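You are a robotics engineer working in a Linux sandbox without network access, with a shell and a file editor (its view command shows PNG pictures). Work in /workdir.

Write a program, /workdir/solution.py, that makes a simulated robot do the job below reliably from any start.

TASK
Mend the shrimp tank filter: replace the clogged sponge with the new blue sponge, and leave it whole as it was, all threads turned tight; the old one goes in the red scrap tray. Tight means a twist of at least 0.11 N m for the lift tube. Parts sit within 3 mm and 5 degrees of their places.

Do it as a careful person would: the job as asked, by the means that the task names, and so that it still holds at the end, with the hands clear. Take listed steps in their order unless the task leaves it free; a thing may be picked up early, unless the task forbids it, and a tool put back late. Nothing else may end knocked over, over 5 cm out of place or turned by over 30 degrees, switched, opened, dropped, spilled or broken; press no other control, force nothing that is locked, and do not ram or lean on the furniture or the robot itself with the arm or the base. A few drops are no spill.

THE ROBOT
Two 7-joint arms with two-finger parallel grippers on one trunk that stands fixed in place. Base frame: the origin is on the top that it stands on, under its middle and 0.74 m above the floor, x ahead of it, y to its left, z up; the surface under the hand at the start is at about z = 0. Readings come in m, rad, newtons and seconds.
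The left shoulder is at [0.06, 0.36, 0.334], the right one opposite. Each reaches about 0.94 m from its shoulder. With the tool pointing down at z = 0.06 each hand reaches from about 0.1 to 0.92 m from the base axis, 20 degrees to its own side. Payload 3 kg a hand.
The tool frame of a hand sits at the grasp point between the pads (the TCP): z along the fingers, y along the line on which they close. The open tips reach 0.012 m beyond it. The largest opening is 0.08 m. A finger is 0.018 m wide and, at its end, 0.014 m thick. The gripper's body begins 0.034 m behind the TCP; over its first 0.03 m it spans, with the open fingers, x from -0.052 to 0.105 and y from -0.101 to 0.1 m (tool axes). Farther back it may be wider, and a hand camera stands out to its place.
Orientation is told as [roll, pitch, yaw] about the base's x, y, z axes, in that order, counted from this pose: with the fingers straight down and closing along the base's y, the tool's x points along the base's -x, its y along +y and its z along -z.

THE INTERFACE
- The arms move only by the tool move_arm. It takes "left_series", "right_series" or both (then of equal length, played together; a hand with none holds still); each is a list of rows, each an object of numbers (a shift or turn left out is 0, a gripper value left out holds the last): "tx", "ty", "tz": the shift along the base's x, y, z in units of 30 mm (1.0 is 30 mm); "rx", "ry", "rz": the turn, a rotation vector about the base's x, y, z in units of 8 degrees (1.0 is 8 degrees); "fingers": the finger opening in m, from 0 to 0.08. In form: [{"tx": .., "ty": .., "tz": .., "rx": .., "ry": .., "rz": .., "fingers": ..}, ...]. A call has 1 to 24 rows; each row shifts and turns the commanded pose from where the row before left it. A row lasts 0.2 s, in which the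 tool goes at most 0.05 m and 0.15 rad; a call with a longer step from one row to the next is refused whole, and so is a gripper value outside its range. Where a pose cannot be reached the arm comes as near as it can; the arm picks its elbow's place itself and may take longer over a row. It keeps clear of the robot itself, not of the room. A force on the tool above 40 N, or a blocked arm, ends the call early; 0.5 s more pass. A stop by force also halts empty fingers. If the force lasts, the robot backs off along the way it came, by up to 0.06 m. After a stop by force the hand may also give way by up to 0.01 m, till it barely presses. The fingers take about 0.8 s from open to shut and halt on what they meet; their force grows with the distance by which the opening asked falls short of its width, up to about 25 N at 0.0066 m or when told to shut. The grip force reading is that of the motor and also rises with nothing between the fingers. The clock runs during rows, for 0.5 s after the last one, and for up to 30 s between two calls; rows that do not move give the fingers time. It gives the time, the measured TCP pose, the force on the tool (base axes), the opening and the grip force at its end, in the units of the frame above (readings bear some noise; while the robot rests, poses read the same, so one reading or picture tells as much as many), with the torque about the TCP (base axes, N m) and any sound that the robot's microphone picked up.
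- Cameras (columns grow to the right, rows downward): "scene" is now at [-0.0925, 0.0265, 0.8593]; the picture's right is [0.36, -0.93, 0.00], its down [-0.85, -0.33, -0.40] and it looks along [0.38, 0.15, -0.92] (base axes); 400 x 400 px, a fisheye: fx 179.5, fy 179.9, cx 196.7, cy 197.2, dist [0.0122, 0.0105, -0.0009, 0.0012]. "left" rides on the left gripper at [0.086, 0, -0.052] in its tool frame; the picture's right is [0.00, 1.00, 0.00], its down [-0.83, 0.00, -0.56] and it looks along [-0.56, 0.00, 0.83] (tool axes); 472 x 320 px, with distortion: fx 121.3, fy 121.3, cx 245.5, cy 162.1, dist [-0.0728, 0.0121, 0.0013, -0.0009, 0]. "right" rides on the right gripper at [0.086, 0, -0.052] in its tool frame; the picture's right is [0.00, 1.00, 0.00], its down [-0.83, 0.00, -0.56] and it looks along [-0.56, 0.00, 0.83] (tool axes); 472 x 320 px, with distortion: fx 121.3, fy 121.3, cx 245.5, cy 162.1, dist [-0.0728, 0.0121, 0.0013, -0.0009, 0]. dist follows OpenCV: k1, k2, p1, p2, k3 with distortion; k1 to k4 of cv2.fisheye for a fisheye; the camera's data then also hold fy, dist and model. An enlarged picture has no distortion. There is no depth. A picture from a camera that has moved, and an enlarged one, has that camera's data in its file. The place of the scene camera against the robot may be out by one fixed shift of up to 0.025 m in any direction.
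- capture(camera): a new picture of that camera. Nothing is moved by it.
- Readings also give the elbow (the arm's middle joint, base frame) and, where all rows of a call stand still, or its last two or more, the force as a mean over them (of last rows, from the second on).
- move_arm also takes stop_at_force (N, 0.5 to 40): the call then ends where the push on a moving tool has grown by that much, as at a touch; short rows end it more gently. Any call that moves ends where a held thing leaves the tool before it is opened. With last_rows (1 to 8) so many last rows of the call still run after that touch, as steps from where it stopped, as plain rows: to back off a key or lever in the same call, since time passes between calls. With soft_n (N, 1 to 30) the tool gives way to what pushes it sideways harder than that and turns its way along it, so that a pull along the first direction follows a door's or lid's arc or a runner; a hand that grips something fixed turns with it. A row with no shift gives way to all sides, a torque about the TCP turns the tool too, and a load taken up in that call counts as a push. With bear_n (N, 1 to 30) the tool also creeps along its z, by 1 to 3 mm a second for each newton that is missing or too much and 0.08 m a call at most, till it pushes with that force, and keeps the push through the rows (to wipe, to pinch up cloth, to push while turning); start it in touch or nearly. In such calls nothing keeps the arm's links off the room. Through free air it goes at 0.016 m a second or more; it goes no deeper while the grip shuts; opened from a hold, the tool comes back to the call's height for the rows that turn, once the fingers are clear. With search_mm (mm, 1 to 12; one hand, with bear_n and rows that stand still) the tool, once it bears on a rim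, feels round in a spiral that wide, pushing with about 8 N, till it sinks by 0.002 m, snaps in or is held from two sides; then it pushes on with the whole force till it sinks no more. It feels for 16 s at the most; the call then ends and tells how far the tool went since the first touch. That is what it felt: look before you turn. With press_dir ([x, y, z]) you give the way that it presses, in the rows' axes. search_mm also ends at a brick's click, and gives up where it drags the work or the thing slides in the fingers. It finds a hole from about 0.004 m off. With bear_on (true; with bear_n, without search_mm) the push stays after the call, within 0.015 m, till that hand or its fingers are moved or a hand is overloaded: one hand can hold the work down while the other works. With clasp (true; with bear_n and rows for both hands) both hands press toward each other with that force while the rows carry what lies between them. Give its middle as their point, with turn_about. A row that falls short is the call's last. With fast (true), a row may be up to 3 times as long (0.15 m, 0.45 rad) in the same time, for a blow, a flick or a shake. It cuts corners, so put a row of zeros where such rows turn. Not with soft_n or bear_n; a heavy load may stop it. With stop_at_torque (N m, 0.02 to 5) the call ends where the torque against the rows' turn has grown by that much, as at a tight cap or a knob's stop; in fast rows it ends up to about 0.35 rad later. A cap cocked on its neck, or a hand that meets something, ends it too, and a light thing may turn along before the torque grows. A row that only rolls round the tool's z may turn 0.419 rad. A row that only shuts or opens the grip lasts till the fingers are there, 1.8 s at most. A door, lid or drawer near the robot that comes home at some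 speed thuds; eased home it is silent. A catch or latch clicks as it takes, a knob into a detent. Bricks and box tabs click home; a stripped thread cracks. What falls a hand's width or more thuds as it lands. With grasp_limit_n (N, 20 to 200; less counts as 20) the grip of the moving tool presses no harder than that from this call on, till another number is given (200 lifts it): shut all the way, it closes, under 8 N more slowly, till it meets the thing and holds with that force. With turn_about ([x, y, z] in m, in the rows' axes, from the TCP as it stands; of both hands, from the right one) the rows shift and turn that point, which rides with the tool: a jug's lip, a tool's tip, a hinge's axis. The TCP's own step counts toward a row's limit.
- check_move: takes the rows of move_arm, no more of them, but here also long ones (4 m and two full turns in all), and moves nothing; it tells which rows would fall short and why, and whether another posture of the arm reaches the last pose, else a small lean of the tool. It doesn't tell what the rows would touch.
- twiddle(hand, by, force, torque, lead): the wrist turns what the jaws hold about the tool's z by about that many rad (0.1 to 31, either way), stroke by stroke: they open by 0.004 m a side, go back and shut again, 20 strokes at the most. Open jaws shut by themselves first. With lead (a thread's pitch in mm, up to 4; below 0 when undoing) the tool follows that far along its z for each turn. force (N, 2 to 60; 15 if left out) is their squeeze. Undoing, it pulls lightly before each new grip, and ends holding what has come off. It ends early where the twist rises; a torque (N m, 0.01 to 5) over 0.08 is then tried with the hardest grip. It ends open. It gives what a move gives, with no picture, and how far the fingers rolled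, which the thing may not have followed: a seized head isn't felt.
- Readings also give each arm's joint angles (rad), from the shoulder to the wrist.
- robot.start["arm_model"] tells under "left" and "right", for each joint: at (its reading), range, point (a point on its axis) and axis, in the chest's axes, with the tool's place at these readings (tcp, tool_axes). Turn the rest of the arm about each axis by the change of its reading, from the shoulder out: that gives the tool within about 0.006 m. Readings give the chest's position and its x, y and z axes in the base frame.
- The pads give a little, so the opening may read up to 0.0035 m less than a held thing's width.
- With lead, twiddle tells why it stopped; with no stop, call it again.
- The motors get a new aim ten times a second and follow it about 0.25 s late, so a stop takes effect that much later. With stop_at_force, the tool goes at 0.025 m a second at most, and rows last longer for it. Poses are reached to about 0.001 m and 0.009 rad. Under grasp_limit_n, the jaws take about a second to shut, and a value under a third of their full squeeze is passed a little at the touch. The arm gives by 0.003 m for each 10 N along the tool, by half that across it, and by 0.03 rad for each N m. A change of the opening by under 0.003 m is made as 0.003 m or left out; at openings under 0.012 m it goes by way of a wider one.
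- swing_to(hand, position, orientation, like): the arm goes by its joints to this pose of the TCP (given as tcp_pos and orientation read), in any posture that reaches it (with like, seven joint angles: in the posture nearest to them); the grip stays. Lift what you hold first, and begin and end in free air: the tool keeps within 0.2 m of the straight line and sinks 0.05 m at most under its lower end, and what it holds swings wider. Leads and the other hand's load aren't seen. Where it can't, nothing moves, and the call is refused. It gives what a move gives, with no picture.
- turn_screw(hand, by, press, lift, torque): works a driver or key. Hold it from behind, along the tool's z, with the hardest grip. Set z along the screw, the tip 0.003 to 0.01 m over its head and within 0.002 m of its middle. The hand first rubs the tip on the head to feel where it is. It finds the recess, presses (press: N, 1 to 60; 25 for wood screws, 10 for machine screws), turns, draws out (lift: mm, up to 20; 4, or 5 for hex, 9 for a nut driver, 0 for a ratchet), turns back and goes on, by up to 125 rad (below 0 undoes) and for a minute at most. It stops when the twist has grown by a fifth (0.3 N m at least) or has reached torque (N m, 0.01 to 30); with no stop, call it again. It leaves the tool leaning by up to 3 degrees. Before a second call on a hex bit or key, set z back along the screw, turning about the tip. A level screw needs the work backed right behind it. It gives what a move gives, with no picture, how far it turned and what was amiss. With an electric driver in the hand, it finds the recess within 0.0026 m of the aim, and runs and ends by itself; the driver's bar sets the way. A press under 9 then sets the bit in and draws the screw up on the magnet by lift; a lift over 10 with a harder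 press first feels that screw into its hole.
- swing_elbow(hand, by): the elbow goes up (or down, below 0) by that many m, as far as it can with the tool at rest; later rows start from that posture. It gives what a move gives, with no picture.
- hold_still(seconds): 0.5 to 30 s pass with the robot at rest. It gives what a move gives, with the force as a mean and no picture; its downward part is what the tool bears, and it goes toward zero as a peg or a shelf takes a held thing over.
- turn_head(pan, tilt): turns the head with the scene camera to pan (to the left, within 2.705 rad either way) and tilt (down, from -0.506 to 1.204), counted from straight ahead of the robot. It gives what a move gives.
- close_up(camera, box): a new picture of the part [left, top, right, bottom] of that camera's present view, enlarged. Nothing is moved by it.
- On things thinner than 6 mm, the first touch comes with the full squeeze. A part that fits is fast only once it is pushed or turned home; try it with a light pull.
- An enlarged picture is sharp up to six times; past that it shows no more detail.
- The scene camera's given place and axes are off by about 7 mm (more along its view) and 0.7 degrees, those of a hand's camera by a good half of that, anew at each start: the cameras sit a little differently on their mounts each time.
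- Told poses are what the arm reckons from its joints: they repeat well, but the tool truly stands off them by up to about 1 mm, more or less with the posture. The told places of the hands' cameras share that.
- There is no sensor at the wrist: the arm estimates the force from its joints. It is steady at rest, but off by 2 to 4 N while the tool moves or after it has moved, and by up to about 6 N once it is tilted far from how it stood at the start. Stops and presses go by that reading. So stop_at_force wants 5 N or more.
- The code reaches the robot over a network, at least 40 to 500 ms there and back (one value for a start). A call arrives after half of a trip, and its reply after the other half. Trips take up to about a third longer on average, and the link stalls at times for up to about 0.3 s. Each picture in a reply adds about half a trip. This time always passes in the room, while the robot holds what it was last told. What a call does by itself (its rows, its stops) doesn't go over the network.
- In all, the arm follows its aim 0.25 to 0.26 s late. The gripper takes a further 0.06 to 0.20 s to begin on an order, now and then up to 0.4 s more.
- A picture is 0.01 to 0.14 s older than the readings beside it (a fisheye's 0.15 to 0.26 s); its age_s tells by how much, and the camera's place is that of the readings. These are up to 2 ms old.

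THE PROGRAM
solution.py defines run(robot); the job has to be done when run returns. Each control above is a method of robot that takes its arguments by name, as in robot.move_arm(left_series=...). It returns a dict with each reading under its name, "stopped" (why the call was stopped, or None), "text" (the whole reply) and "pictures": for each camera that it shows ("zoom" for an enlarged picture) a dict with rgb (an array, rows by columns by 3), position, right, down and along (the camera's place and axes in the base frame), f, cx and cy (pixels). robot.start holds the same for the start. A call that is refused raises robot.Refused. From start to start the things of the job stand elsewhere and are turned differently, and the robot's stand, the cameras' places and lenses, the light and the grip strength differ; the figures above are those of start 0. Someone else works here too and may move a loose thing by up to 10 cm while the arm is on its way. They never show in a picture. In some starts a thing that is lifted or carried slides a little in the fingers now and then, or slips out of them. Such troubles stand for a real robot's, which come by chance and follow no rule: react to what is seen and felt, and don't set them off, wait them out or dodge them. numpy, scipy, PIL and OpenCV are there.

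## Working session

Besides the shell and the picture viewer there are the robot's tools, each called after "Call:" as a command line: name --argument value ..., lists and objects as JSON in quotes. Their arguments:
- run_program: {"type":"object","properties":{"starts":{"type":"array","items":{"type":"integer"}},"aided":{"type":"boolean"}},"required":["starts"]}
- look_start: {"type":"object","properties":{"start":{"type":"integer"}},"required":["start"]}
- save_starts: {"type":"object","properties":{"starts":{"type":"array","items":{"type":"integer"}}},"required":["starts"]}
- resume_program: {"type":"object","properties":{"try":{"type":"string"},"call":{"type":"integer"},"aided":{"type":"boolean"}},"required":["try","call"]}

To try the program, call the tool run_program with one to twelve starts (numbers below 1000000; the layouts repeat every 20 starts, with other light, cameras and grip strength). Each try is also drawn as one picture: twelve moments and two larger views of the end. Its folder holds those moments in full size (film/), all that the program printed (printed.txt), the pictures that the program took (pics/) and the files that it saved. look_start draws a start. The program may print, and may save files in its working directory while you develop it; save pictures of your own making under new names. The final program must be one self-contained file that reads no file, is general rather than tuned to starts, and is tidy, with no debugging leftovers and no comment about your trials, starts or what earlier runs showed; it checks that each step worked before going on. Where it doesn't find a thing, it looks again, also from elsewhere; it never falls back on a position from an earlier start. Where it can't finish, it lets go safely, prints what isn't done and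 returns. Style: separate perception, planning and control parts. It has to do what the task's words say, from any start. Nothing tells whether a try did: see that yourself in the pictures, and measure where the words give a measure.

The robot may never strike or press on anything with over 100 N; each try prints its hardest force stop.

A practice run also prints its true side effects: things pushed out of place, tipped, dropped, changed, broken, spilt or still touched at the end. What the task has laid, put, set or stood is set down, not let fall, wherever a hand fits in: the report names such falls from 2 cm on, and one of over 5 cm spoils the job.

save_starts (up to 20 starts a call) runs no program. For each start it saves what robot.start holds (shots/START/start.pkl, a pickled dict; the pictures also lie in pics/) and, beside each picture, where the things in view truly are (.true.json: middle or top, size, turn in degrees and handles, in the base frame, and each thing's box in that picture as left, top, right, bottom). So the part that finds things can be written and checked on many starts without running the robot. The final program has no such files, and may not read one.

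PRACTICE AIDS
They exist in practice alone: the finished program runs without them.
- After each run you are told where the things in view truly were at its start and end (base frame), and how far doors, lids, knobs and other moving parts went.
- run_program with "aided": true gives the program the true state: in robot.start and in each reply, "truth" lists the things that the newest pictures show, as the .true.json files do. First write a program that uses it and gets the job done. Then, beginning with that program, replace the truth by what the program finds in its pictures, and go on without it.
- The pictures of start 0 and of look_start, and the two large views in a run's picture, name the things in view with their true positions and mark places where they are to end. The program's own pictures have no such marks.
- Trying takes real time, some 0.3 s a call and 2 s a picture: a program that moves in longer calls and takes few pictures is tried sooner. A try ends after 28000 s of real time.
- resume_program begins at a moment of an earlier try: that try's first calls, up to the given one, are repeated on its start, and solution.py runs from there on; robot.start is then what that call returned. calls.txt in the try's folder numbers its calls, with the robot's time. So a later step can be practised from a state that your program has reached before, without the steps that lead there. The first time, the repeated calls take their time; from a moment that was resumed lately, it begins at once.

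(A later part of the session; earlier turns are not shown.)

```bash
cd /workdir && cat src/b2_find.py src/c_plan.py
```

```text
# Tests on the redness, blueness and lightness of a place, each as a logarithm against the bare table's.
COLOURS = {
    "bare": lambda r, b, light: (abs(r) < 0.05) & (abs(b) < 0.06),
    "red": lambda r, b, light: r > 0.55,
    "blue": lambda r, b, light: (r < -0.35) & (b > 0.65),
    "green": lambda r, b, light: (r < -0.5) & (b < 0.55) & (light > -1.8),
    "brown": lambda r, b, light: (r > 0.03) & (r < 0.45) & (b < -0.25),
    "white": lambda r, b, light: (abs(r) < 0.15) & (b > 0.06) & (b < 0.35) & (light > -0.3),
    "grey": lambda r, b, light: (abs(r) < 0.25) & (b > 0.06) & (b < 0.4) & (light < -0.2),
    "dark": lambda r, b, light: (r < 0.1) & (b < 0.75) & ((light < -0.75) | ((b > 0.06) & (light < -0.35))),
}


def tints(view, points):
    red, green, blue = np.log(sample(view.image, view.project(points)) + 4).T
    return np.column_stack([red - green, blue - (red + green) / 2, (red + green + blue) / 3])


class Table:
    """A map of the table top, drawn from wide views by the table's own colour."""

    CELL = 0.005
    SLOPE, TALLEST = 2.0, 0.28

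    def __init__(self):
        x, y = np.meshgrid(np.arange(-0.1, 0.95, self.CELL), np.arange(-0.6, 0.75, self.CELL), indexing="ij")
        self.cells = np.column_stack([x.ravel(), y.ravel(), np.zeros(x.size)])
        self.bare = np.zeros(x.shape, bool)
        self.layers = []
        self.room = np.zeros(x.shape)
        self.storeys = None
        self.patch = self.cells[span(self.cells, [0.33, -0.05, 0.0]) < 0.25][::7]

    def coloured(self, view, colour, points):
        """Which of the points a wide view shows in that colour."""
        patch = self.patch[view.shows(self.patch)]
        if len(patch) < 30:
            return np.zeros(len(points), bool)
        seen = view.shows(points)
        if seen.any():
            seen[seen] = COLOURS[colour](*(tints(view, points[seen]) - np.median(tints(view, patch), axis=0)).T)
        return seen

    def layer(self, view, colour, height):
        return self.coloured(view, colour, self.cells + UP * height).reshape(self.bare.shape)

    def add(self, view):
        self.layers.append((view, self.layer(view, "bare", 0.0)))
        self.bare |= self.layers[-1][1]

    def settle(self, bodies, covered):
        """Works out the free top by a vote of the views. The (place, radius) pairs in covered belong to it."""
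        votes = sum(np.where(bare, 1, -1) * view.shows(self.cells, bodies).reshape(bare.shape) for view, bare in self.layers)
        top = self.bare & (votes >= 0)
        for pos, radius in covered:
            top |= (span(self.cells, pos) < radius).reshape(top.shape)
        labels, count = ndimage.label(ndimage.binary_opening(top, iterations=2))
        if not count:
            raise Setback("the table is not seen")
        top = ndimage.binary_fill_holes(labels == np.bincount(labels[labels > 0]).argmax())
        self.room = self.depth_in(top)
        self.patch = self.cells[(self.bare & (self.room > 0.02)).ravel()][::7]

    def depth_in(self, area):
        return (ndimage.distance_transform_edt(area) - ndimage.distance_transform_edt(~area)) * self.CELL

    def raise_borders(self, place):
        """Takes what borders the free top to lean back from a place, as a propped leaflet does, with upright sides."""
        facing = (self.room > 0) & (self.room < 1.5 * self.CELL)
        sights = place + np.linspace(0, 1, 200)[:, None, None] * (self.cells[facing.ravel()] - place)
        facing[facing] = (self.room_at(sights.reshape(-1, 3)).reshape(200, -1) > -1.5 * self.CELL).all(0)
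        heights = self.SLOPE * self.CELL * ndimage.distance_transform_edt(~facing) * (self.room < 0)
        levels = np.arange(0.001, self.TALLEST, self.SLOPE * self.CELL)
        self.storeys = np.array([self.depth_in(heights < z) for z in levels])

    def index(self, points):
        index = np.round((points[:, :2] - self.cells[0, :2]) / self.CELL).astype(int)
        return tuple(np.clip(index, 0, np.array(self.room.shape) - 1).T)

    def room_at(self, points):
        """How far inside the free top the points lie, as seen from above."""
        return self.room[self.index(points)]

    def border_gap(self, points):
        """The least distance of points from what borders the free top."""
        storey = np.clip(np.round(points[:, 2] / (self.SLOPE * self.CELL)).astype(int), 0, len(self.storeys) - 1)
        sideways = self.storeys[(storey, *self.index(points))] * math.sin(math.atan(self.SLOPE))
        return np.maximum(sideways, points[:, 2] - self.TALLEST).min()

    def spots(self, view, colour, radius, height, known=()):
        """Where things of that colour and size seem to stand among the known bodies, the likeliest first."""
        layer = self.layer(view, colour, height)
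        layer[layer] = view.shows(self.cells[layer.ravel()], known)
        blobs = ndimage.gaussian_filter(layer.astype(float), 0.6 * radius / self.CELL)
        around = ndimage.gaussian_filter(self.bare.astype(float), (0.03 + radius) / self.CELL)
        on_table = (around > 0.25) & (self.room > -0.01)
        peaks = np.flatnonzero((blobs == ndimage.maximum_filter(blobs, 9)) & (blobs > 0.15) & on_table)
        return self.cells[peaks[np.argsort(-(blobs * around).ravel()[peaks])]]

    def shows_tray(self, view, points):
        return self.coloured(view, "red", points + UP * TRAY_RIM) & self.coloured(view, "red", points + UP * TRAY_FLOOR)

    def belies(self, view, tray, bodies):
        """Whether a view shows red outside the tray's place, or bare table inside it."""
        points = tray.pos + shift_grid(0.12, 0.005, level(tray.azimuth), level(tray.azimuth + math.pi / 2))
        points = points[view.shows(points + UP * TRAY_FLOOR, bodies)]
        out = beyond_rim(tray, points)
        red, bare = self.shows_tray(view, points), self.coloured(view, "bare", points + UP * TRAY_FLOOR)
        return (red & (out > 0.006)).sum() + (bare & (out < -0.006)).sum() > 5

    def find_tray(self, view):
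        """The tray's middle and the azimuth of its long side, or None."""
        for spot in self.spots(view, "red", 0.05, TRAY_RIM / 2)[:2]:
            points = spot + shift_grid(0.12, 0.002, level(0), level(math.pi / 2))
            red = self.shows_tray(view, points)
            red = ndimage.binary_opening(red.reshape(math.isqrt(len(red)), -1), iterations=1).ravel()
            if red.sum() > 1000:
                middle, sides, angle = cv2.minAreaRect(points[red, :2].astype(np.float32) * 1000)
                if np.abs(np.sort(sides)[::-1] / 2000 - TRAY_HALF).max() < 0.008:
                    return Tray(np.r_[middle, 0.0] / 1000, deg(angle if sides[0] > sides[1] else angle + 90))
        return None


# ======================================================================================
# Planning
# ======================================================================================

# A part in the hand: the middle of its underside in the tool frame, and the hand's tilt that stands it up.
Hold = namedtuple("Hold", "part offset tilt")

ARM_BASE = Shape(((0.0, 0.065, 0.0, 0.42),), ())
REACH = 0.86
UPRIGHT = deg(8)


def box_points(box, step):
    ticks = [np.linspace(lo, hi, math.ceil((hi - lo) / step) + 1) for lo, hi in box]
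    grid = np.stack(np.meshgrid(*ticks, indexing="ij"), -1)
    skin = np.ones(grid.shape[:3], bool)
    skin[1:-1, 1:-1, 1:-1] = False
    return grid[skin]


def hand_points(opening, hold=None):
    """Points all over the hand and what it holds, in the tool frame."""
    clouds = [box_points(box, 0.03 if box[2, 0] < -0.12 else 0.012) for box in hand_boxes(opening)]
    if hold:
        clouds.append(hull_points(held_body(hold, np.zeros(3), np.eye(3))))
    return np.vstack(clouds)


def closing_points(opening):
    """Points over the hand and over the space that its fingertips sweep as they shut."""
    swept = box_points(((-0.009, 0.009), (-opening / 2, opening / 2), (0.0, 0.012)), 0.004)
    return np.vstack([hand_points(opening), swept])


def held_body(hold, tool_pos, tool_frame):
    return Body(hold.part.shape, tool_pos + tool_frame @ hold.offset, tool_frame @ tool_axes(0.0, hold.tilt).T)


def hold_of(part, body, tool_pos, tool_frame):
    """How a body sits in the hand once the fingers have centred it."""
    if part.soft and body.axes[:, 2] @ tool_frame[:, 2] > 0:
        body = upended(part, body, part.shape)
    axis = body.axes[:, 2] @ tool_frame
    return Hold(part, (body.pos - tool_pos) @ tool_frame * [1, 0, 1], math.atan2(axis[0], -axis[2]))


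def usual_hold(part, **changes):
    grip = part.grip._replace(**changes)
    return Hold(part, np.array([grip.short, 0.0, -grip.height]) @ tool_axes(0.0, grip.tilt), grip.tilt)


def holds_for(part, on_stem):
    """The ways to take an upright part that suit what is to be done with it next."""
    if part is UPTURNED and on_stem:
        return [usual_hold(part, height=0.014, short=0.005, tilt=deg(tilt)) for tilt in (88, 78)]
    if part is OLD and not on_stem:
        return [usual_hold(part, short=0.0, tilt=0.0)]
    return [usual_hold(part)]


def resting_hold(hold):
    """A hold as it counts for setting down: where the hand cannot tilt far enough, the part is rested on its edge."""
    cloud = hand_points(0.08)
    palm = cloud[cloud[:, 2] < -0.03]
    for tilt in np.linspace(hold.tilt, 0.0, 50):
        frame = tool_axes(0.0, tilt)
        body = held_body(hold, np.zeros(3), frame)
        lowest = hull_points(body)[:, 2].min()
        if (palm @ frame[2]).min() > lowest + 0.003:
            break
    return hold if tilt == hold.tilt else Hold(hold.part, np.r_[body.pos[:2], lowest] @ frame, tilt)


def release_opening(part):
    return 0.068 if part.soft else part.grip.wide


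def placing(hold, pos, heading):
    """The hand's pose that stands a held part upright at a place."""
    return Pose(pos - tool_axes(heading, hold.tilt) @ hold.offset, heading, hold.tilt)


def placed_points(cloud, pose):
    return pose.pos + cloud @ tool_axes(pose.heading, pose.tilt).T


def between(a, b, u):
    return Pose(a.pos + u * (b.pos - a.pos), a.heading + u * (b.heading - a.heading), a.tilt + u * (b.tilt - a.tilt))


def raised(pose, height):
    return pose._replace(pos=pose.pos + height * UP)


def turn_between(a, b):
    return math.hypot(a.heading - b.heading, a.tilt - b.tilt)


def corner(a, b):
    """The distance from a block, given the distances beyond two of its faces."""
    return np.hypot(np.maximum(a, 0), np.maximum(b, 0)) + np.minimum(np.maximum(a, b), 0)


def body_gap(body, points):
    local = (points - body.pos) @ body.axes
    out = span(local, 0)
    return min(corner(out - radius, np.maximum(bottom - local[:, 2], local[:, 2] - top)).min()
               for _, radius, bottom, top in body.shape.solids)


class World:
    """What is known of where everything is."""

    def __init__(self, start):
        self.left_shoulder, self.right_shoulder = (
            np.add(start["chest position"], start["arm_model"][side]["point"][0]) for side in ("left", "right"))
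        self.table = Table()
        self.mapped = False
        self.filter = None
        self.filter_moved = True
        self.tray = None
        self.stack = [OLD, WHITE, PLATE, TUBE]
        self.loose = {}
        self.cramped = []
        self.blocked = []
        self.hold = None
        self.laid_in_tray = False
        self.tube_rise = 0.0
        self.tight = False

    def filter_bodies(self, pos=None):
        pos = self.filter if pos is None else pos
        return [standing(FOOT, pos)] + [standing(part.shape, pos + UP * (part.seat + self.tube_rise * (part is TUBE)))
                                        for part in self.stack]

    def bodies(self, without=()):
        """The filter and the loose parts."""
        fitted = [] if self.filter is None or FOOT in without else self.filter_bodies()
        return fitted + [body for part, body in self.loose.items() if part not in without]

    def draw_map(self):
        covered = [(self.filter, 0.07), (self.tray.pos, 0.085)] + [(body.pos, 0.04) for body in self.loose.values()]
        self.table.settle(self.bodies(), covered)
        self.table.raise_borders(self.filter)
        self.mapped = True

    def places(self):
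        """Where the loose things are, by their names."""
        places = {part.name: middle(part, body) for part, body in self.loose.items()}
        return places if self.tray is None else {"tray": self.tray.pos, **places}

    def missing(self):
        """The parts whose place is not known."""
        known = [part.name for part in (*self.stack, *self.loose, *(self.hold or [])[:1])]
        return [part for part in (OLD, *REBUILT) if part.name not in known]

    def fits_next(self, part):
        """Whether the stack reaches just up to a part's seat."""
        return math.isclose(part.seat, NEW.seat + sum(below.height for below in self.stack))

    def in_tray(self, pos):
        return self.tray is not None and beyond_rim(self.tray, pos) < -0.015

    def floor_under(self, pos, part):
        """Where a part would rest under a place: on the table, in the tray or on top of another part."""
        tops = [hull_points(body)[:, 2].max() for other, body in self.loose.items()
                if other is not part and span(middle(other, body), pos) < 0.02]
        return np.r_[pos[:2], max([TRAY_FLOOR * self.in_tray(pos), *tops])]

    def scrapped(self):
        return self.laid_in_tray and OLD in self.loose and self.in_tray(middle(OLD, self.loose[OLD]))

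    def next_to_take(self):
        loose = [part for part in self.loose if part is not OLD]
        astray = [part for part, body in self.loose.items() if self.on_stem(body.pos)]
        astray += [part for part in loose if self.in_tray(middle(part, self.loose[part]))]
        if astray:
            return astray[0]
        if not self.scrapped():
            return self.stack[-1] if OLD in self.stack else OLD
        return next(filter(self.fits_next, loose), None)

    def neighbours(self, part):
        """The loose parts that lie close to one, the nearest first."""
        centre = middle(part, self.loose[part])
        gaps = {other: span(middle(other, body), centre) for other, body in self.loose.items()
                if other is not part and not (other is OLD and self.scrapped())}
        return sorted((other for other in gaps if gaps[other] < 0.13), key=gaps.get)

    def body_of(self, part):
        return self.loose.get(part) or standing(part.shape, self.filter + UP * part.seat)

    def forget(self, part):
        self.loose.pop(part, None)
        if part in self.stack:
            self.stack.remove(part)
        if part is OLD:
            self.laid_in_tray = False

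    def on_stem(self, pos):
        return span(pos, self.filter) < 0.012

    def bearing(self, pos):
        """The direction from the right shoulder to a place."""
        return math.atan2(pos[1] - self.right_shoulder[1], pos[0] - self.right_shoulder[0])

    def clearance(self, points, without=()):
        """The least distance of points from things."""
        bodies = self.bodies(without) + [standing(ARM_BASE, self.left_shoulder * [1, 1, 0])]
        gaps = [body_gap(body, points) for body in bodies]
        if self.tray is not None:
            out = beyond_rim(self.tray, points)
            gaps.append(corner(np.maximum(out, -0.005 - out), points[:, 2] - TRAY_RIM).min())
        if self.mapped:
            gaps.append(self.table.border_gap(points))
        return min(gaps)


def gap_along(world, poses, cloud, without=(), enough=-1.0):
    """The least clearance on the way through poses; it gives up once that falls under enough."""
    gap = 1.0
    for a, b in zip(poses, poses[1:]):
        steps = 1 + int(max(np.linalg.norm(b.pos - a.pos) / 0.015, turn_between(a, b) / 0.12))
        for u in np.linspace(0, 1, steps + 1):
            gap = min(gap, world.clearance(placed_points(cloud, between(a, b, u)), without))
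            if gap < enough:
                return gap
    return gap


def clear_routes(world, start, goal, cloud):
    """Routes that rise, cross and come down again without touching anything, the lowest first."""
    wanted = min(0.02, *(world.clearance(placed_points(cloud, p)) - 0.002 for p in (start, goal)))
    low, high = sorted((start.pos[2], goal.pos[2]))
    low = min(high, max(low, 0.12 if abs(start.tilt - goal.tilt) > deg(50) else 0.06))
    for z in [*np.arange(low, high, 0.03), *np.arange(high, max(high, 0.33) + 0.03, 0.03)]:
        a, b = (raised(p, max(0, z - p.pos[2])) for p in (start, goal))
        aside = between(a, b, 0.5).pos
        outward = (aside - world.left_shoulder) * [1, 1, 0]
        aside = aside + outward * max(0, 0.26 / np.linalg.norm(outward) - 1)
        for turn in ([], [b._replace(pos=a.pos)], [a._replace(pos=b.pos)], [a._replace(pos=aside), b._replace(pos=aside)]):
            route = [start, a, *turn, b, goal]
            if gap_along(world, route, cloud, enough=wanted) >= wanted:
                yield [q for p, q in zip(route, route[1:]) if np.linalg.norm(p.pos - q.pos) + turn_between(p, q) > 1e-6]


def headings(world, pos, tilt):
    """Headings that the wrist may manage at a place, each with how awkward it is."""
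    turns, easiest = (range(40, 321, 10), 75) if abs(tilt) > deg(20) else (range(80, 351, 10), 95)
    return [(world.bearing(pos) + deg(turn), 4e-5 * abs(turn - easiest)) for turn in turns]


def both_ways(world, pos, azimuth):
    """The two headings along an azimuth, counted within the wrist's range at a place."""
    least = world.bearing(pos) + deg(20)
    return [least + (heading - least) % (2 * math.pi) for heading in (azimuth, azimuth + math.pi)]


def rank_poses(world, options, cloud, rise, without=(), least=0.003):
    """Sorts (pose, awkwardness) options by the room that the hand has on its way down; those found blocked go last."""
    ranked = []
    for pose, cost in options:
        gap = gap_along(world, [pose, raised(pose, rise)], cloud, without, least)
        blocks = sum(span(pose.pos, other.pos) < 0.02 and turn_between(pose, other) < deg(25) for other in world.blocked)
        if gap >= least:
            ranked.append((cost - min(gap, 0.022) + 0.03 * blocks, pose))
    return [pose for _, pose in sorted(ranked, key=lambda entry: entry[0])]


def varied(poses):
    """The first few of the ranked poses, and after them only such as differ widely from those before."""
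    chosen = poses[:6]
    for pose in poses[6:]:
        if all(turn_between(pose, other) > deg(18) for other in chosen):
            chosen.append(pose)
    return chosen[:20]


def upright_options(world, hold, pos):
    return [(placing(hold, pos, heading), cost) for heading, cost in headings(world, pos, hold.tilt)]


def awkward_options(body, ways, opening):
    """Grips round a body, for each (point, heading, awkwardness), at each tilt that clears the body and the table."""
    cloud, options = hand_points(opening), []
    for point, heading, cost in ways:
        for tilt in map(deg, (-38, -33, -27, -20, -10, 0, 15, 30, 45, 52)):
            points = placed_points(cloud, Pose(point, heading, tilt))
            lift = max(0.0, 0.003 - points[:, 2].min())
            if lift < 0.007 and body_gap(body, points + lift * UP) > 0.002:
                options.append((Pose(point + lift * UP, heading, tilt), cost + 0.3 * lift + 0.003 * abs(tilt)))
    return options


def stand_up_options(world, part, body):
    """Grips for a part that has fallen over or is hemmed in, from which it can be stood up elsewhere."""
    cloud, options = hand_points(part.grip.wide), []
    ends = [body, upended(part, body, part.shape)] if part.soft and lean_of(body) > deg(60) else [body]
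    for end in ends:
        ways = headings(world, end.pos, 0.0)
        if lean_of(end) > UPRIGHT:
            ways = [(heading, 0.0) for heading in both_ways(world, end.pos, math.atan2(end.axes[1, 2], end.axes[0, 2]))]
        point = end.pos + end.axes[:, 2] * (part.grip.height + (0.004 if part.soft else 0.0))
        for pose, cost in awkward_options(end, [(point, *way) for way in ways], part.grip.wide):
            hold = hold_of(part, end, pose.pos, tool_axes(pose.heading, pose.tilt))
            if deg(-45) < hold.tilt < deg(80) and placed_points(cloud, placing(hold, np.zeros(3), 0.0))[:, 2].min() > 0.004:
                options.append((pose, cost + 0.008 * max(0.0, -hold.tilt)))
    return options


def dragging_options(world, part, body):
    """Grips that need only bring a part away from where it lies: the jaws will turn it as they shut."""
    toward = math.atan2(body.axes[1, 2], body.axes[0, 2])
    askew = [(heading, cost, abs(math.sin(heading - toward)) * math.sin(lean_of(body)))
             for heading, cost in headings(world, body.pos, math.pi / 4)]
    ways = [(heading, cost + 0.01 * skew) for heading, cost, skew in askew if part is not TUBE or skew < 0.8]
    if part is TUBE:
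        ways += [(heading, 0.02) for heading in both_ways(world, body.pos, toward + math.pi / 2)]
    centre = middle(part, body)
    grips = [(centre + aside * level(heading), heading, cost + abs(aside)) for heading, cost in ways
             for aside in (0.0, -0.006, 0.006)]
    if hull_points(body)[:, 2].max() > TRAY_RIM + 0.008:
        grips += [(np.r_[centre[:2], TRAY_RIM + 0.016], heading, cost + 0.025) for heading, cost in ways]
    return awkward_options(body, grips, 0.08)


def fit_for_stem(world, hold):
    """Whether a part, held as it is, can be taken right down the stem."""
    part = hold.part
    pose = placing(hold, world.filter + UP * part.seat, 0.0)
    height, off_axis = pose.pos[2] - part.seat, span(pose.pos, world.filter)
    if not part.soft:
        return abs(hold.tilt) < deg(10) and off_axis < 0.005 and -0.008 < height - part.grip.height < 0.012
    gap = body_gap(standing(FOOT, world.filter), placed_points(hand_points(SLIDING_GRIP), pose))
    return gap > 0.001 and off_axis < 0.009 and 0.015 < height < part.height + 0.001


def free_spots(world, part):
    """Places on the bare table to lay a part aside, near the filter but with room for the hand."""
    spots = world.table.cells[::3]
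    reach = span(spots, world.right_shoulder)
    margins = [world.table.room_at(spots) - 0.11, reach - 0.36, 0.72 - reach, span(spots, world.left_shoulder) - 0.24,
               span(spots, 0) - 0.23, span(spots, world.filter) - 0.16,
               span(spots, world.tray.pos) - (0.16 if part is TUBE else 0.14)]
    margins += [span(spots, body.pos) - (0.15 if TUBE in (part, other) else 0.125) for other, body in world.loose.items()]
    margins += [span(spots, place) - 0.08 for place in world.cramped]
    cost = span(spots, world.filter) - 20 * np.minimum(np.min(margins, axis=0), 0)
    for _ in range(4):
        spot = spots[cost.argmin()]
        yield spot
        cost = cost + 10 * (span(spots, spot) < 0.06)


def tray_options(world, hold):
    """Poses that set the held sponge on the tray's floor, or a little short of it if the rim is in the way."""
    along, across = level(world.tray.azimuth), level(world.tray.azimuth + math.pi / 2)
    options = []
    for a in (-0.02, 0.0, 0.02):
        for b in (-0.012, 0.0, 0.012):
            for short in (0.0, 0.005):
                pos = world.tray.pos + a * along + b * across + UP * (TRAY_FLOOR + short)
                options += [(pose, cost + 0.05 * math.hypot(a, b) + 1.5 * short)
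                            for pose, cost in upright_options(world, hold, pos)[1::2]]
    return options
```

```bash
cd /workdir && cat src/d_arm.py src/e_look.py
```

```text
# ======================================================================================
# Control
# ======================================================================================

FINGERS_DOWN = np.diag([-1.0, 1.0, -1.0])
ROW_TIME = 0.2
FULL_GRIP = 200
TOUCHING = 0.5  # N: empty jaws at rest squeeze less than this
CLAMPING = 9.0  # N: a squeeze over this tells that the jaws have met something hard


def row(shift, turn=(0.0, 0.0, 0.0)):
    values = np.r_[shift / 0.03, np.degrees(turn) / 8]
    return dict(zip(("tx", "ty", "tz", "rx", "ry", "rz"), map(float, values)))


def kind_of_stop(text):
    if not text:
        return None
    return "slip" if "left the tool" in text else "torque" if "torque" in text else "push"


class Arms:
    """Moves the right hand by poses, and keeps the left arm out of its way."""

    def __init__(self, robot):
        self.robot = robot
        self.reading = robot.start
        self.limit = FULL_GRIP
        self.sync(math.pi)

    @property
    def pos(self):
        return np.array(self.reading["right_tcp_pos"])

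    @property
    def frame(self):
        return Rotation.from_euler("xyz", self.reading["right_orientation"]).as_matrix() @ FINGERS_DOWN

    @property
    def opening(self):
        return self.reading["right_opening"]

    @property
    def squeeze(self):
        return self.reading["right_finger_force"]

    def weigh(self):
        """The upward force on the hand at rest."""
        self.reading = self.robot.hold_still(seconds=0.5)
        return self.reading.get("right_mean force", self.reading["right_force"])[2]

    def sync(self, near=None):
        """Takes the measured pose as the one aimed at, with the heading counted from near."""
        near = self.aim.heading if near is None else near
        frame = self.aim_frame = self.frame
        self.aim = Pose(self.pos, near + wrap(math.atan2(frame[0, 1], -frame[1, 1]) - near),
                        math.atan2(frame[2, 0], -frame[2, 2]))

    def rows_through(self, poses):
        rows, pos, frame = [], self.aim.pos, self.aim_frame
        for pose in poses:
            new = tool_axes(pose.heading, pose.tilt)
            rows.append(row(pose.pos - pos, Rotation.from_matrix(new @ frame.T).as_rotvec()))
            pos, frame = pose.pos, new
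        return rows

    def can_reach(self, poses):
        steps = []
        for a, b in zip([self.aim] + poses, poses):
            count = 1 + int(turn_between(a, b) / 2.0)
            steps += [between(a, b, (k + 1) / count) for k in range(count)]
        try:
            return "fall short" not in self.robot.check_move(right_series=self.rows_through(steps))["text"]
        except self.robot.Refused:
            return False

    def play(self, poses, **options):
        """Runs through poses, a row each, and tells the kind of stop if there was one."""
        for first in range(0, len(poses), 24):
            batch = poses[first:first + 24]
            self.reading = self.robot.move_arm(right_series=self.rows_through(batch), **options)
            if self.reading["stopped"]:
                self.sync((self.aim.heading + batch[-1].heading) / 2)
                return kind_of_stop(self.reading["stopped"])
            self.aim, self.aim_frame = batch[-1], tool_axes(batch[-1].heading, batch[-1].tilt)
        return None

    def line(self, goal, speed=0.16, spin=0.65, **options):
        count = 1 + int(max(np.linalg.norm(goal.pos - self.aim.pos) / speed, turn_between(goal, self.aim) / spin) / ROW_TIME)
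        steps = np.r_[0.4, np.ones(count), 0.4] if count > 3 else np.ones(count)
        return self.play([between(self.aim, goal, u) for u in np.cumsum(steps) / steps.sum()], **options)

    def miss(self, goal):
        """How far the hand is from a pose, in distance and in angle."""
        turn = Rotation.from_matrix(tool_axes(goal.heading, goal.tilt) @ self.frame.T).magnitude()
        return np.linalg.norm(goal.pos - self.pos), turn

    def fingers(self, opening, limit=FULL_GRIP):
        options = {} if limit == self.limit else {"grasp_limit_n": limit}
        self.limit = limit
        for _ in range(3):
            self.reading = self.robot.move_arm(right_series=[{"fingers": float(np.clip(opening, 0.0, 0.08))}], **options)
            if not self.reading["stopped"]:
                return
            self.reading = self.robot.hold_still(seconds=0.8)
            self.sync()
            if abs(self.opening - opening) < 0.002:
                return

    def pinch(self, opening):
        """Shuts lightly to an exact opening. Where the jaws miss it, it tries again and asks less of them."""
        asked = opening
        for tolerance in np.linspace(0.0007, 0.002, 12):
            self.fingers(asked)
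            error = self.opening - opening
            if abs(error) < tolerance and self.squeeze < CLAMPING / 2:
                return
            asked -= np.clip(error, -0.0002, 0.0002)
            self.fingers(opening + 0.016)
        raise Setback("the jaws do not stop at the opening asked")

    def draw_in_left(self, shoulder):
        shift = shoulder + [0.30, -0.03, 0.17] - self.reading["left_tcp_pos"]
        count = 1 + int(np.linalg.norm(shift) / 0.03)
        self.reading = self.robot.move_arm(left_series=[row(shift / count)] * count)

    def stow_left(self, azimuth):
        """Stands the left arm upright, with its narrow side toward an azimuth."""
        model = self.robot.start["arm_model"]["left"]
        joints = [-azimuth, -0.25, 0.0, 0.7, 0.0, 1.9, 0.0]
        frame, pos = np.array(model["tool_axes"]).T, np.array(model["tcp"])
        for k in reversed(range(7)):
            turn = turned(np.array(model["axis"][k]) * (joints[k] - model["at"][k]))
            frame, pos = turn @ frame, turn @ (pos - model["point"][k]) + model["point"][k]
        try:
            self.reading = self.robot.swing_to(
                hand="left", position=(pos + self.robot.start["chest position"]).tolist(),
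                orientation=Rotation.from_matrix(frame @ FINGERS_DOWN).as_euler("xyz").tolist(), like=joints)
        except self.robot.Refused as refusal:
            print(f"The left arm stays where it is: {refusal}")


class Eye:
    """Takes pictures with the right hand's camera."""

    def __init__(self, robot, arms):
        self.robot, self.arms = robot, arms
        self.mount = np.zeros(6)
        self.first = self.view(robot.start["pictures"]["right"])

    def view(self, picture):
        return View(picture, self.arms.pos, self.arms.frame, self.arms.opening, self.mount)

    def wide(self):
        return self.view(self.robot.capture(camera="right")["pictures"]["right"])

    def close(self, bodies, margin):
        """An enlarged view of bodies and a margin round them."""
        points = np.vstack([hull_points(body) for body in bodies])
        points = (points[:, None] + margin * np.vstack([np.eye(3)[:2], -np.eye(3)[:2]])).reshape(-1, 3)
        first = self.first
        first.seat_camera(self.mount)
        pixels = first.project(first.tool_pos + (points - self.arms.pos) @ self.arms.frame @ first.tool_frame.T)
        low, high = np.clip(pixels.min(0), 0, first.size), np.clip(pixels.max(0), 0, first.size)
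        half = first.size / 2 * np.clip(1.1 * ((high - low) / first.size).max(), 1 / 6, 0.99)
        centre = np.clip((low + high) / 2, half, first.size - half)
        box = [int(v) for v in np.r_[centre - half, centre + half]]
        return self.view(self.robot.close_up(camera="right", box=box)["pictures"]["zoom"])


FAINT_MATCH, GOOD_MATCH, CLEAR_MATCH, SURE_MATCH = 0.4, 0.55, 0.62, 0.7
LOOKOUTS = [Pose(np.array([0.40, 0.12, 0.36]), deg(135), deg(15)),
            Pose(np.array([0.36, 0.09, 0.36]), deg(225), deg(15)),
            Pose(np.array([0.24, 0.10, 0.36]), deg(225), deg(15))]
FURTHER_LOOKOUTS = [Pose(np.array([0.42, -0.15, 0.33]), deg(135), deg(25)),
                    Pose(np.array([0.33, 0.20, 0.33]), deg(150), deg(30)),
                    Pose(np.array([0.25, 0.02, 0.33]), deg(170), deg(35))]


class Hand:
    """Safe moves of the right hand, and the looks that keep the world's picture true."""

    def __init__(self, robot):
        self.arms = Arms(robot)
        self.eye = Eye(robot, self.arms)
        self.world = World(robot.start)
        self.demand = SURE_MATCH

    # ---- moving

    def cloud(self, opening=None):
        return hand_points(max(self.arms.opening, opening or 0.0), self.world.hold)

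    def line(self, goal, **options):
        """A straight move; tells whether it got there without a touch. A felt slip is checked by eye."""
        for _ in range(6):
            stop = self.arms.line(goal, **options)
            if stop != "slip":
                return stop is None
            if self.world.hold:
                self.check_hold()
        raise Setback("the grip keeps slipping")

    def go(self, goal, within=0.0012, **options):
        for _ in range(4):
            if not self.line(goal, **options):
                raise Setback("the hand met something")
            distance, turn = self.arms.miss(goal)
            if distance < within and turn < 0.012:
                return
            self.arms.sync()
        if distance > 0.004 or turn > 0.03:
            raise Setback("the arm fell short")

    def route(self, goal, then=(), opening=None):
        """A clear route to a pose which the arm can follow, and from there through further poses, or None."""
        for route in islice(clear_routes(self.world, self.arms.aim, goal, self.cloud(opening)), 4):
            if self.arms.can_reach([*route, goal, *then]):
                return route
        return None

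    def follow(self, route):
        for pose in route:
            self.go(pose, within=0.002, speed=0.12)

    def visit(self, goal):
        """Goes to a pose if there is a way, and tells whether there was."""
        route = self.route(goal)
        self.follow(route or [])
        return route is not None

    def approach(self, poses, rise, opening=None):
        """Goes to hover over the first of the poses that the arm can reach, and returns it, or None."""
        for pose in varied(poses):
            route = self.route(raised(pose, rise), [pose], opening)
            if route is not None:
                self.follow(route)
                return pose
        return None

    def rise(self, height, speed=0.06):
        """Goes straight up, as far as the arm can."""
        self.arms.sync()
        while height > 0.02 and not self.arms.can_reach([raised(self.arms.aim, height)]):
            height -= 0.02
        self.go(raised(self.arms.aim, height), within=0.003, speed=speed)

    # ---- looking

    def held(self):
        hold = self.world.hold
        return [held_body(hold, self.arms.pos, self.arms.frame)] if hold else []

    def jaws_fit(self, part):
        """Whether the jaws stand as wide as a hard part is where it is gripped."""
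        return abs(self.arms.opening - part.grip.shut) < 0.004

    def match_hold(self):
        part, (guess,) = self.world.hold.part, self.held()
        view = self.eye.close([guess], 0.006)
        stem = [standing(FOOT, self.world.filter)]
        near = fit_held(view, part, guess, stem)
        if near.score > SURE_MATCH + 0.05:
            return near
        far = fit_held(view, part, guess, stem, wide=True)
        return far if far.score > max(near.score + 0.03, SURE_MATCH) else near

    def check_hold(self):
        """Sees that the part is still in the hand, and how it sits there now."""
        world, arms = self.world, self.arms
        hold, (guess,) = world.hold, self.held()
        part, match = hold.part, self.match_hold()
        enough = FAINT_MATCH if arms.squeeze > TOUCHING else CLEAR_MATCH
        if not (match.score > enough if part.soft else any(map(self.jaws_fit, sides_of(part)))):
            world.hold = None
            raise Setback(f"the {part.name} has slipped from the hand")
        if match.score > GOOD_MATCH:
            world.hold = hold_of(part, match.body, arms.pos, arms.frame)
            if abs(world.hold.tilt - hold.tilt) < deg(7 if part.soft else 1.5):
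                (body,) = moved([guess], middle(part, match.body) - middle(part, guess))
                world.hold = hold_of(part, body, arms.pos, arms.frame)

    def match_filter(self, pos, reach):
        bodies, blockers = self.world.filter_bodies(pos), [*self.world.loose.values(), *self.held()]
        view = self.eye.close(bodies, reach)
        return view, fit_level(view, bodies, reach, blockers)

    def check_filter(self, reach=0.006):
        """Measures the filter's place anew and returns the view."""
        view, match = self.match_filter(self.world.filter, reach)
        if match.score < GOOD_MATCH:
            self.world.filter_moved = True
            raise Setback("the filter is not where it was")
        self.world.filter = match.body.pos * [1, 1, 0]
        return view

    def match_part(self, part, spot, reach):
        """Looks for a part near a spot. Returns it, as the way up that it lies, and its match."""
        spot = self.world.floor_under(spot, part)
        view = self.eye.close([standing(part.shape, spot)], reach + (0.025 if part is TUBE else 0.005))
        blockers = self.world.bodies([part]) + self.held()
        matches = [(side, fit_loose(view, side, spot, reach, blockers)) for side in sides_of(part)]
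        return max(matches, key=lambda found: found[1].score + 0.07 * (found[0] is part))

    def match_on_stem(self, view, part, height):
        """Measures a part that should sit on the stem at about this height."""
        guess = standing(part.shape, self.world.filter + UP * height)
        blockers = [b for b in self.world.filter_bodies() if b.shape is not part.shape]
        shifts = shift_grid(0.004, 0.0005, UP)
        guess = moved([guess], shifts[edge_scores(view, [guess], shifts, 0.0005, blockers).argmax()])[0]
        return fit_level(view, [guess], 0.002, blockers, rise=0.002)

    def spot_filter(self, wide):
        world = self.world
        spots = [s for s in world.table.spots(wide, "grey", 0.05, 0.01) if wide.shows(hull_points(standing(FOOT, s))).mean() > 0.5]
        matches = [fit_level(wide, world.filter_bodies(spot), 0.05, self.held()) for spot in spots[:10]]
        for rough in sorted(matches, key=lambda m: -m.score)[:3]:
            if rough.score > 0.4:
                _, match = self.match_filter(rough.body.pos, 0.01)
                if match.score > GOOD_MATCH:
                    world.filter, world.filter_moved = match.body.pos * [1, 1, 0], False
                    return

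    def share(self, wide, colour, part, body):
        """How much of a body's place a wide view shows in that colour; nothing if the place is mostly hidden."""
        world, centre = self.world, middle(part, body)
        core = centre + 0.55 * (hull_points(body) - centre)
        seen = wide.shows(core, world.bodies([part]) + self.held())
        return world.table.coloured(wide, colour, core[seen]).mean() if seen.mean() > 0.45 else 0.0

    def believable(self, wide, part, body):
        """Whether a body is well in view, of the part's colour, and on the free top beside the other things."""
        world, centre = self.world, middle(part, body)[None]
        return (wide.shows(hull_points(body)).mean() > 0.75 and self.share(wide, part.colour, part, body) > 0.3
                and (not world.mapped or world.table.room_at(centre)[0] > 0.005)
                and all(body_gap(other, centre) > 0.004 for other in world.bodies()))

    def spot_part(self, wide, part):
        world = self.world
        spots = world.table.spots(wide, part.colour, part.radius, min(part.height / 2, 0.02), world.bodies())
        perches = [world.floor_under(body.pos, part) for body in world.loose.values()]
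        perches = [spot for spot in perches if self.share(wide, part.colour, part, standing(part.shape, spot)) > 0.3]
        for spot in [*spots[span(spots, world.right_shoulder) < REACH][:4], *perches]:
            side, match = self.match_part(part, spot, 0.03 if part is TUBE else 0.016)
            if match.score > self.demand and self.believable(wide, side, match.body):
                world.loose[side] = match.body
                return

    def spot_on_stem(self, sides, wide=None):
        """Looks whether a part is on the stem, one of these ways up, in its place or caught above it.

        With a wide view, its colour has to show there too.
        """
        world, part = self.world, sides[0]
        if not world.fits_next(part):
            return
        view = self.eye.close(world.filter_bodies() + [standing(part.shape, world.filter + UP * STEM_TOP)], 0.004)
        heights = (part.seat + THREAD_LENGTH,) if part is TUBE else (part.seat, SHOULDER, STEM_TOP - 0.005)
        matches = [(side, self.match_on_stem(view, side, height)) for side in sides for height in heights]
        for side, match in sorted(matches, key=lambda found: -found[1].score):
            above = match.body.pos[2] - side.seat
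            coloured = wide is None or self.share(wide, side.colour, side, match.body) > 0.3
            if match.score > CLEAR_MATCH and coloured and above > (-0.005 if side.soft else -0.003):
                if side is TUBE:
                    world.tube_rise = above
                if side is TUBE or above < 0.005:
                    world.stack.append(side)
                else:
                    world.loose[side] = match.body
                return

    def all_found(self):
        world = self.world
        return not (world.filter_moved or world.tray is None or world.missing())

    def spot_missing(self, wide):
        world = self.world
        world.tray = world.tray or world.table.find_tray(wide)
        if world.filter_moved or self.demand < SURE_MATCH:
            self.spot_filter(wide)
        for part in world.missing():
            self.spot_part(wide, part)

    def revise(self, wide):
        """Corrects the places of loose things that a wide view belies, and tells whether there were any."""
        world, before = self.world, self.world.places()
        for part, body in list(world.loose.items()):
            if self.share(wide, "bare", part, body) > 0.6:
                del world.loose[part]
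                self.spot_part(wide, part)
        if world.tray is not None and world.table.belies(wide, world.tray, world.bodies() + self.held()):
            world.tray = world.table.find_tray(wide)
        after = world.places()
        return any(name not in after or span(after[name], place) > 0.005 for name, place in before.items())

    def review(self):
        if self.revise(self.eye.wide()):
            raise Setback("something has been moved")
```

```bash
cd /workdir && sed -n 1,300p src/f_job.py
```

```text
PRESS = 0.0085  # aiming this far into the tube pushes the foot on the table with about 15 N, so that it cannot turn
SPREAD = 0.28  # the share of that by which the pushing arm strays outward
SOFT_GRIP = 22  # N: with this grip the fingers slip on the tube at about 0.25 N m, twice the twist that is asked
STALL_TORQUE = 0.25
TUBE_CLEAR = 0.04
NUDGES = [np.zeros(3)] + [r * level(a) for r, count in ((0.0008, 5), (0.0016, 9), (0.0026, 7))
                          for a in np.linspace(0, 2 * math.pi, count, endpoint=False)]


class Job(Hand):
    """The steps of the job. The next one is always chosen from what is known, so any can be taken again."""

    def __init__(self, robot):
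        super().__init__(robot)
        self.robot = robot
        self.far_views = []
        self.calibrated = False
        self.twists = None
        self.cocked = False
        self.checked = False

    def next_step(self):
        world, hold = self.world, self.world.hold
        if not world.mapped:
            return self.survey
        if not self.all_found():
            return self.search
        if not self.calibrated:
            return self.calibrate
        if hold and hold.part is OLD:
            return self.scrap
        if hold:
            return self.mount if world.scrapped() and world.fits_next(hold.part) and fit_for_stem(world, hold) else self.park
        if TUBE in world.stack and (OLD in world.stack or self.cocked):
            return self.unscrew
        if UPTURNED in world.stack:
            return self.turn_over
        if world.next_to_take():
            return partial(self.take, world.next_to_take())
        if not world.tight:
            return self.tighten
        return None if self.checked else self.inspect

    # ---- getting to know the scene

    def survey(self):
        world, arms = self.world, self.arms
        arms.draw_in_left(world.left_shoulder)
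        arms.stow_left(deg(-40))
        for k, pose in enumerate(LOOKOUTS + FURTHER_LOOKOUTS):
            if (k < len(LOOKOUTS) or not self.all_found()) and self.visit(pose):
                wide = self.eye.wide()
                world.table.add(wide)
                self.spot_missing(wide)
                if world.filter is not None:
                    view, match = self.match_filter(world.filter, 0.016)
                    if match.score > GOOD_MATCH:
                        self.far_views.append(view)
        if not self.all_found():
            raise Setback("not everything is to be seen")
        world.draw_map()
        away = world.filter - world.left_shoulder
        arms.stow_left(math.atan2(away[1], away[0]))

    def search(self):
        world = self.world
        self.rise(max(0.0, 0.25 - self.arms.pos[2]), speed=0.12)
        about = [Pose(world.filter + UP * 0.23, world.bearing(world.filter) + deg(turn), 0.0) for turn in (100, 190, 280)]
        for pose in [self.arms.aim, *about, *LOOKOUTS, *FURTHER_LOOKOUTS]:
            if self.visit(pose):
                wide = self.eye.wide()
                self.revise(wide)
                self.spot_missing(wide)
                if not world.filter_moved:
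                    for part in world.missing():
                        self.spot_on_stem(sides_of(part), wide)
                if self.all_found():
                    self.demand = SURE_MATCH
                    return
        self.demand = CLEAR_MATCH
        raise Setback("not everything is to be seen")

    def calibrate(self):
        """Looks at the filter from all round, to learn how the camera sits on the hand."""
        world = self.world
        low, high = self.twist_range()
        views = []
        for heading in (high, (low + high) / 2, low):
            if not self.visit(Pose(world.filter + UP * 0.225, heading, 0.0)):
                raise Setback("there is no way round the filter")
            world.table.add(self.eye.wide())
            views.append(self.eye.close(world.filter_bodies(), 0.012))
        mount, matches = fit_mount(views + self.far_views, world.filter_bodies())
        if min(match.score for match in matches[:3]) < GOOD_MATCH:
            world.filter_moved, self.far_views = True, []
            raise Setback("the views of the filter do not agree")
        self.eye.mount, world.filter, self.calibrated = mount, matches[2].body.pos * [1, 1, 0], True
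        for wide, _ in world.table.layers[::-1]:
            wide.seat_camera(mount)
            world.tray = world.table.find_tray(wide) or world.tray
        world.draw_map()

    def twist_range(self):
        """The least and the greatest heading between which the hand can turn the tube."""
        world = self.world
        if self.twists is None or span(self.twists[0], world.filter) > 0.012:
            tried = world.bearing(world.filter) + np.radians(np.arange(95, 346, 10))
            poses = [placing(usual_hold(TUBE), world.filter + UP * TUBE.seat, heading) for heading in tried]
            labels, count = ndimage.label([
                world.clearance(placed_points(hand_points(TUBE.grip.wide), pose), (FOOT,)) > 0.003
                and self.route(raised(pose, 0.06), [pose]) is not None for pose in poses])
            run = tried[labels == np.bincount(labels[labels > 0]).argmax()] if count else []
            if len(run) < 5:
                raise Setback("there is no room to turn the tube")
            self.twists = world.filter, run[0] + deg(5), run[-1] - deg(5)
        return self.twists[1:]

    # ---- the thread

    def measure_tube(self):
        """Measures where the stem is and how far up its thread the tube stands."""
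        world = self.world
        match = self.match_on_stem(self.check_filter(), TUBE, TUBE.seat + world.tube_rise)
        if match.score < GOOD_MATCH:
            world.stack.remove(TUBE)
            raise Setback("the tube is not on the stem")
        world.tube_rise = match.body.pos[2] - TUBE.seat

    def grip_tube(self, heading, limit=FULL_GRIP):
        """Takes a new grip on the tube, true to the stem's axis."""
        world, arms = self.world, self.arms

        def pose():
            return placing(usual_hold(TUBE), world.filter + UP * (TUBE.seat + world.tube_rise), heading)

        if np.linalg.norm(arms.pos - pose().pos) > 0.008:
            if not self.visit(raised(pose(), 0.055)):
                raise Setback("there is no way to the tube")
            arms.fingers(TUBE.grip.wide)
            self.measure_tube()
            self.go(raised(pose(), 0.055))
            self.lower(pose())
        else:
            self.go(pose()._replace(heading=arms.aim.heading))
            self.go(pose(), spin=1.9)
        self.measure_tube()
        if span(arms.pos, world.filter) > 0.0006:
            self.go(pose(), within=0.0007)
        arms.fingers(0.0, limit)
        if not self.jaws_fit(TUBE):
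            raise Setback("the fingers have missed the tube")

    def twist(self, heading, spin, press=PRESS, **options):
        """Turns the gripped tube along its thread, with a push that keeps the foot still.

        Tells whether it was stopped, and how far the push has slid the fingers down the tube.
        """
        world, arms = self.world, self.arms
        hold, start, height = world.hold or usual_hold(TUBE), arms.aim, arms.pos[2]
        foot = start.pos + tool_axes(start.heading, start.tilt) @ hold.offset
        foot = foot - press * (UP + SPREAD * level(world.bearing(world.filter)))
        path = np.linspace(start.heading, heading, 2 + int(abs(heading - start.heading) / spin / ROW_TIME))
        poses = [placing(hold, foot + UP * THREAD_LEAD * (h - start.heading), h) for h in path]
        stop = arms.line(poses[0], speed=0.025) or arms.play(poses[1:], **options)
        if not stop:
            arms.line(poses[-1]._replace(pos=arms.pos + UP * 0.0003))
        travel = THREAD_LEAD * (arms.aim.heading - start.heading)
        world.tube_rise = np.clip(world.tube_rise + travel, -0.001, THREAD_LENGTH)
        return bool(stop), height + travel - arms.pos[2]

    def let_go_of_tube(self):
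        self.arms.fingers(TUBE_CLEAR, self.arms.limit)
        self.arms.sync()
        self.world.hold = None

    def unscrew(self):
        world, arms = self.world, self.arms
        low, high = self.twist_range()
        world.tight = False
        needed = (THREAD_LENGTH - world.tube_rise) / THREAD_LEAD + deg(100)
        for stroke in range(1, math.ceil((needed + deg(1000)) / (high - low)) + 1):
            self.grip_tube(low)
            load = arms.weigh()
            stopped, _ = self.twist(high, 1.2)
            if not stopped and stroke * (high - low) > needed and self.tube_comes_off(load):
                return
            self.let_go_of_tube()
        raise Setback("the tube does not come off")

    def tube_comes_off(self, load):
        """Pulls lightly, and goes on to lift the tube if the filter neither weighs on it nor comes along."""
        world, arms = self.world, self.arms
        start = arms.aim
        arms.line(raised(start, 0.004), speed=0.01)
        if arms.weigh() > load - 4.0:
            arms.line(raised(start, 0.012), speed=0.02)
            world.stack.remove(TUBE)
            world.hold = usual_hold(TUBE)
            bodies = world.filter_bodies()
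            view = self.eye.close(bodies, 0.006)
            down, up = (fit_level(view, moved(bodies, UP * lift), 0.003, self.held()) for lift in (0.0, 0.010))
            if down.score > up.score:
                self.cocked = False
                self.lift_clear()
                return True
            world.stack.append(TUBE)
        arms.line(start, speed=0.01)
        return False

    def screw_on(self, low):
        """One stroke down the thread.

        Tells whether the tube has come to stand so fast that the fingers slip on it, and whether it did so at once.
        """
        world, arms = self.world, self.arms
        lowest, slips = arms.pos[2] - 0.007, []
        while arms.aim.heading > low + deg(3) and arms.pos[2] > lowest:
            free = max(deg(40), (world.tube_rise - 0.0012) / THREAD_LEAD)
            press = PRESS / 2 if world.hold else PRESS
            stopped, slid = self.twist(max(low, arms.aim.heading - free), 0.65, press, stop_at_torque=STALL_TORQUE)
            slips.append(slid > (0.0007 if stopped else 0.0015))
            if (stopped or slips[-1]) and not world.hold:
                if sum(slips) > 1:
                    return True, slips[0]
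                if arms.aim.heading < low + deg(15):
                    break
                if self.twist(arms.aim.heading - deg(20), 0.4)[1] > 0.0009:
                    return True, slips[0]
            elif stopped:
                break
        return False, False

    def tighten(self):
        """Screws the tube down, stroke by stroke, until it is seen to be seated and a new grip turns it no further."""
        world, arms = self.world, self.arms
        low, high = self.twist_range()
        idle, stalls = 0.0, 0
        for _ in range(8 + math.ceil(deg(2500) / (high - low))):
            if not world.hold:
                self.grip_tube(high, SOFT_GRIP)
            before, start = world.tube_rise, arms.aim.heading
            stalled, at_once = self.screw_on(low)
            stalls += stalled
            swept = start - arms.aim.heading
            self.let_go_of_tube()
            self.measure_tube()
            idle = idle + swept if before - world.tube_rise < 0.4 * swept * THREAD_LEAD else 0.0
            fast = (at_once and stalls > 1) or stalls > 3
            if world.tube_rise < 0.003 and (fast or idle > deg(600)):
                world.tight = True
                self.rise(0.055)
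                return
            if fast or idle > deg(700):
                break
        self.cocked = True
        raise Setback("the tube does not run down its thread")

    # ---- taking and leaving

    def lower(self, pose):
        if not self.line(pose, stop_at_force=8):
            self.world.blocked.append(pose)
            raise Setback("the hand met something on its way down")
        self.go(pose)

    def touch_down(self, pose):
        """Lowers the held part, gently at the last, until it rests at about this pose."""
        if not self.line(raised(pose, 0.004), stop_at_force=8) and self.arms.pos[2] > pose.pos[2] + 0.008:
            raise Setback(f"the {self.world.hold.part.name} met something on its way down")
        self.line(raised(pose, -0.001 if self.world.hold.part.soft else -0.002), speed=0.005, stop_at_force=6)

    def release(self, rise):
        part, self.world.hold = self.world.hold.part, None
        self.arms.fingers(release_opening(part))
        self.rise(rise)

    def lift_clear(self):
        """Lifts the held part clear of the stem or the table, and sees that it is still there."""
        for _ in range(3):
            (body,) = self.held()
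            floor = STEM_TOP + 0.01 if span(body.pos, self.world.filter) < 0.03 else 0.02
            short = floor - hull_points(body)[:, 2].min()
            if short > 0:
                self.rise(short, speed=0.04)
            self.check_hold()
            if short < 0.003:
                return

    def measure(self, part, reach):
        """Looks where exactly a part is."""
        world, body = self.world, self.world.body_of(part)
        if part in world.stack:
            self.check_filter()
            return
        if world.on_stem(body.pos):
            side, match = part, self.match_on_stem(self.eye.close([body], reach), part, body.pos[2])
        else:
            side, match = self.match_part(part, middle(part, body), reach)
```

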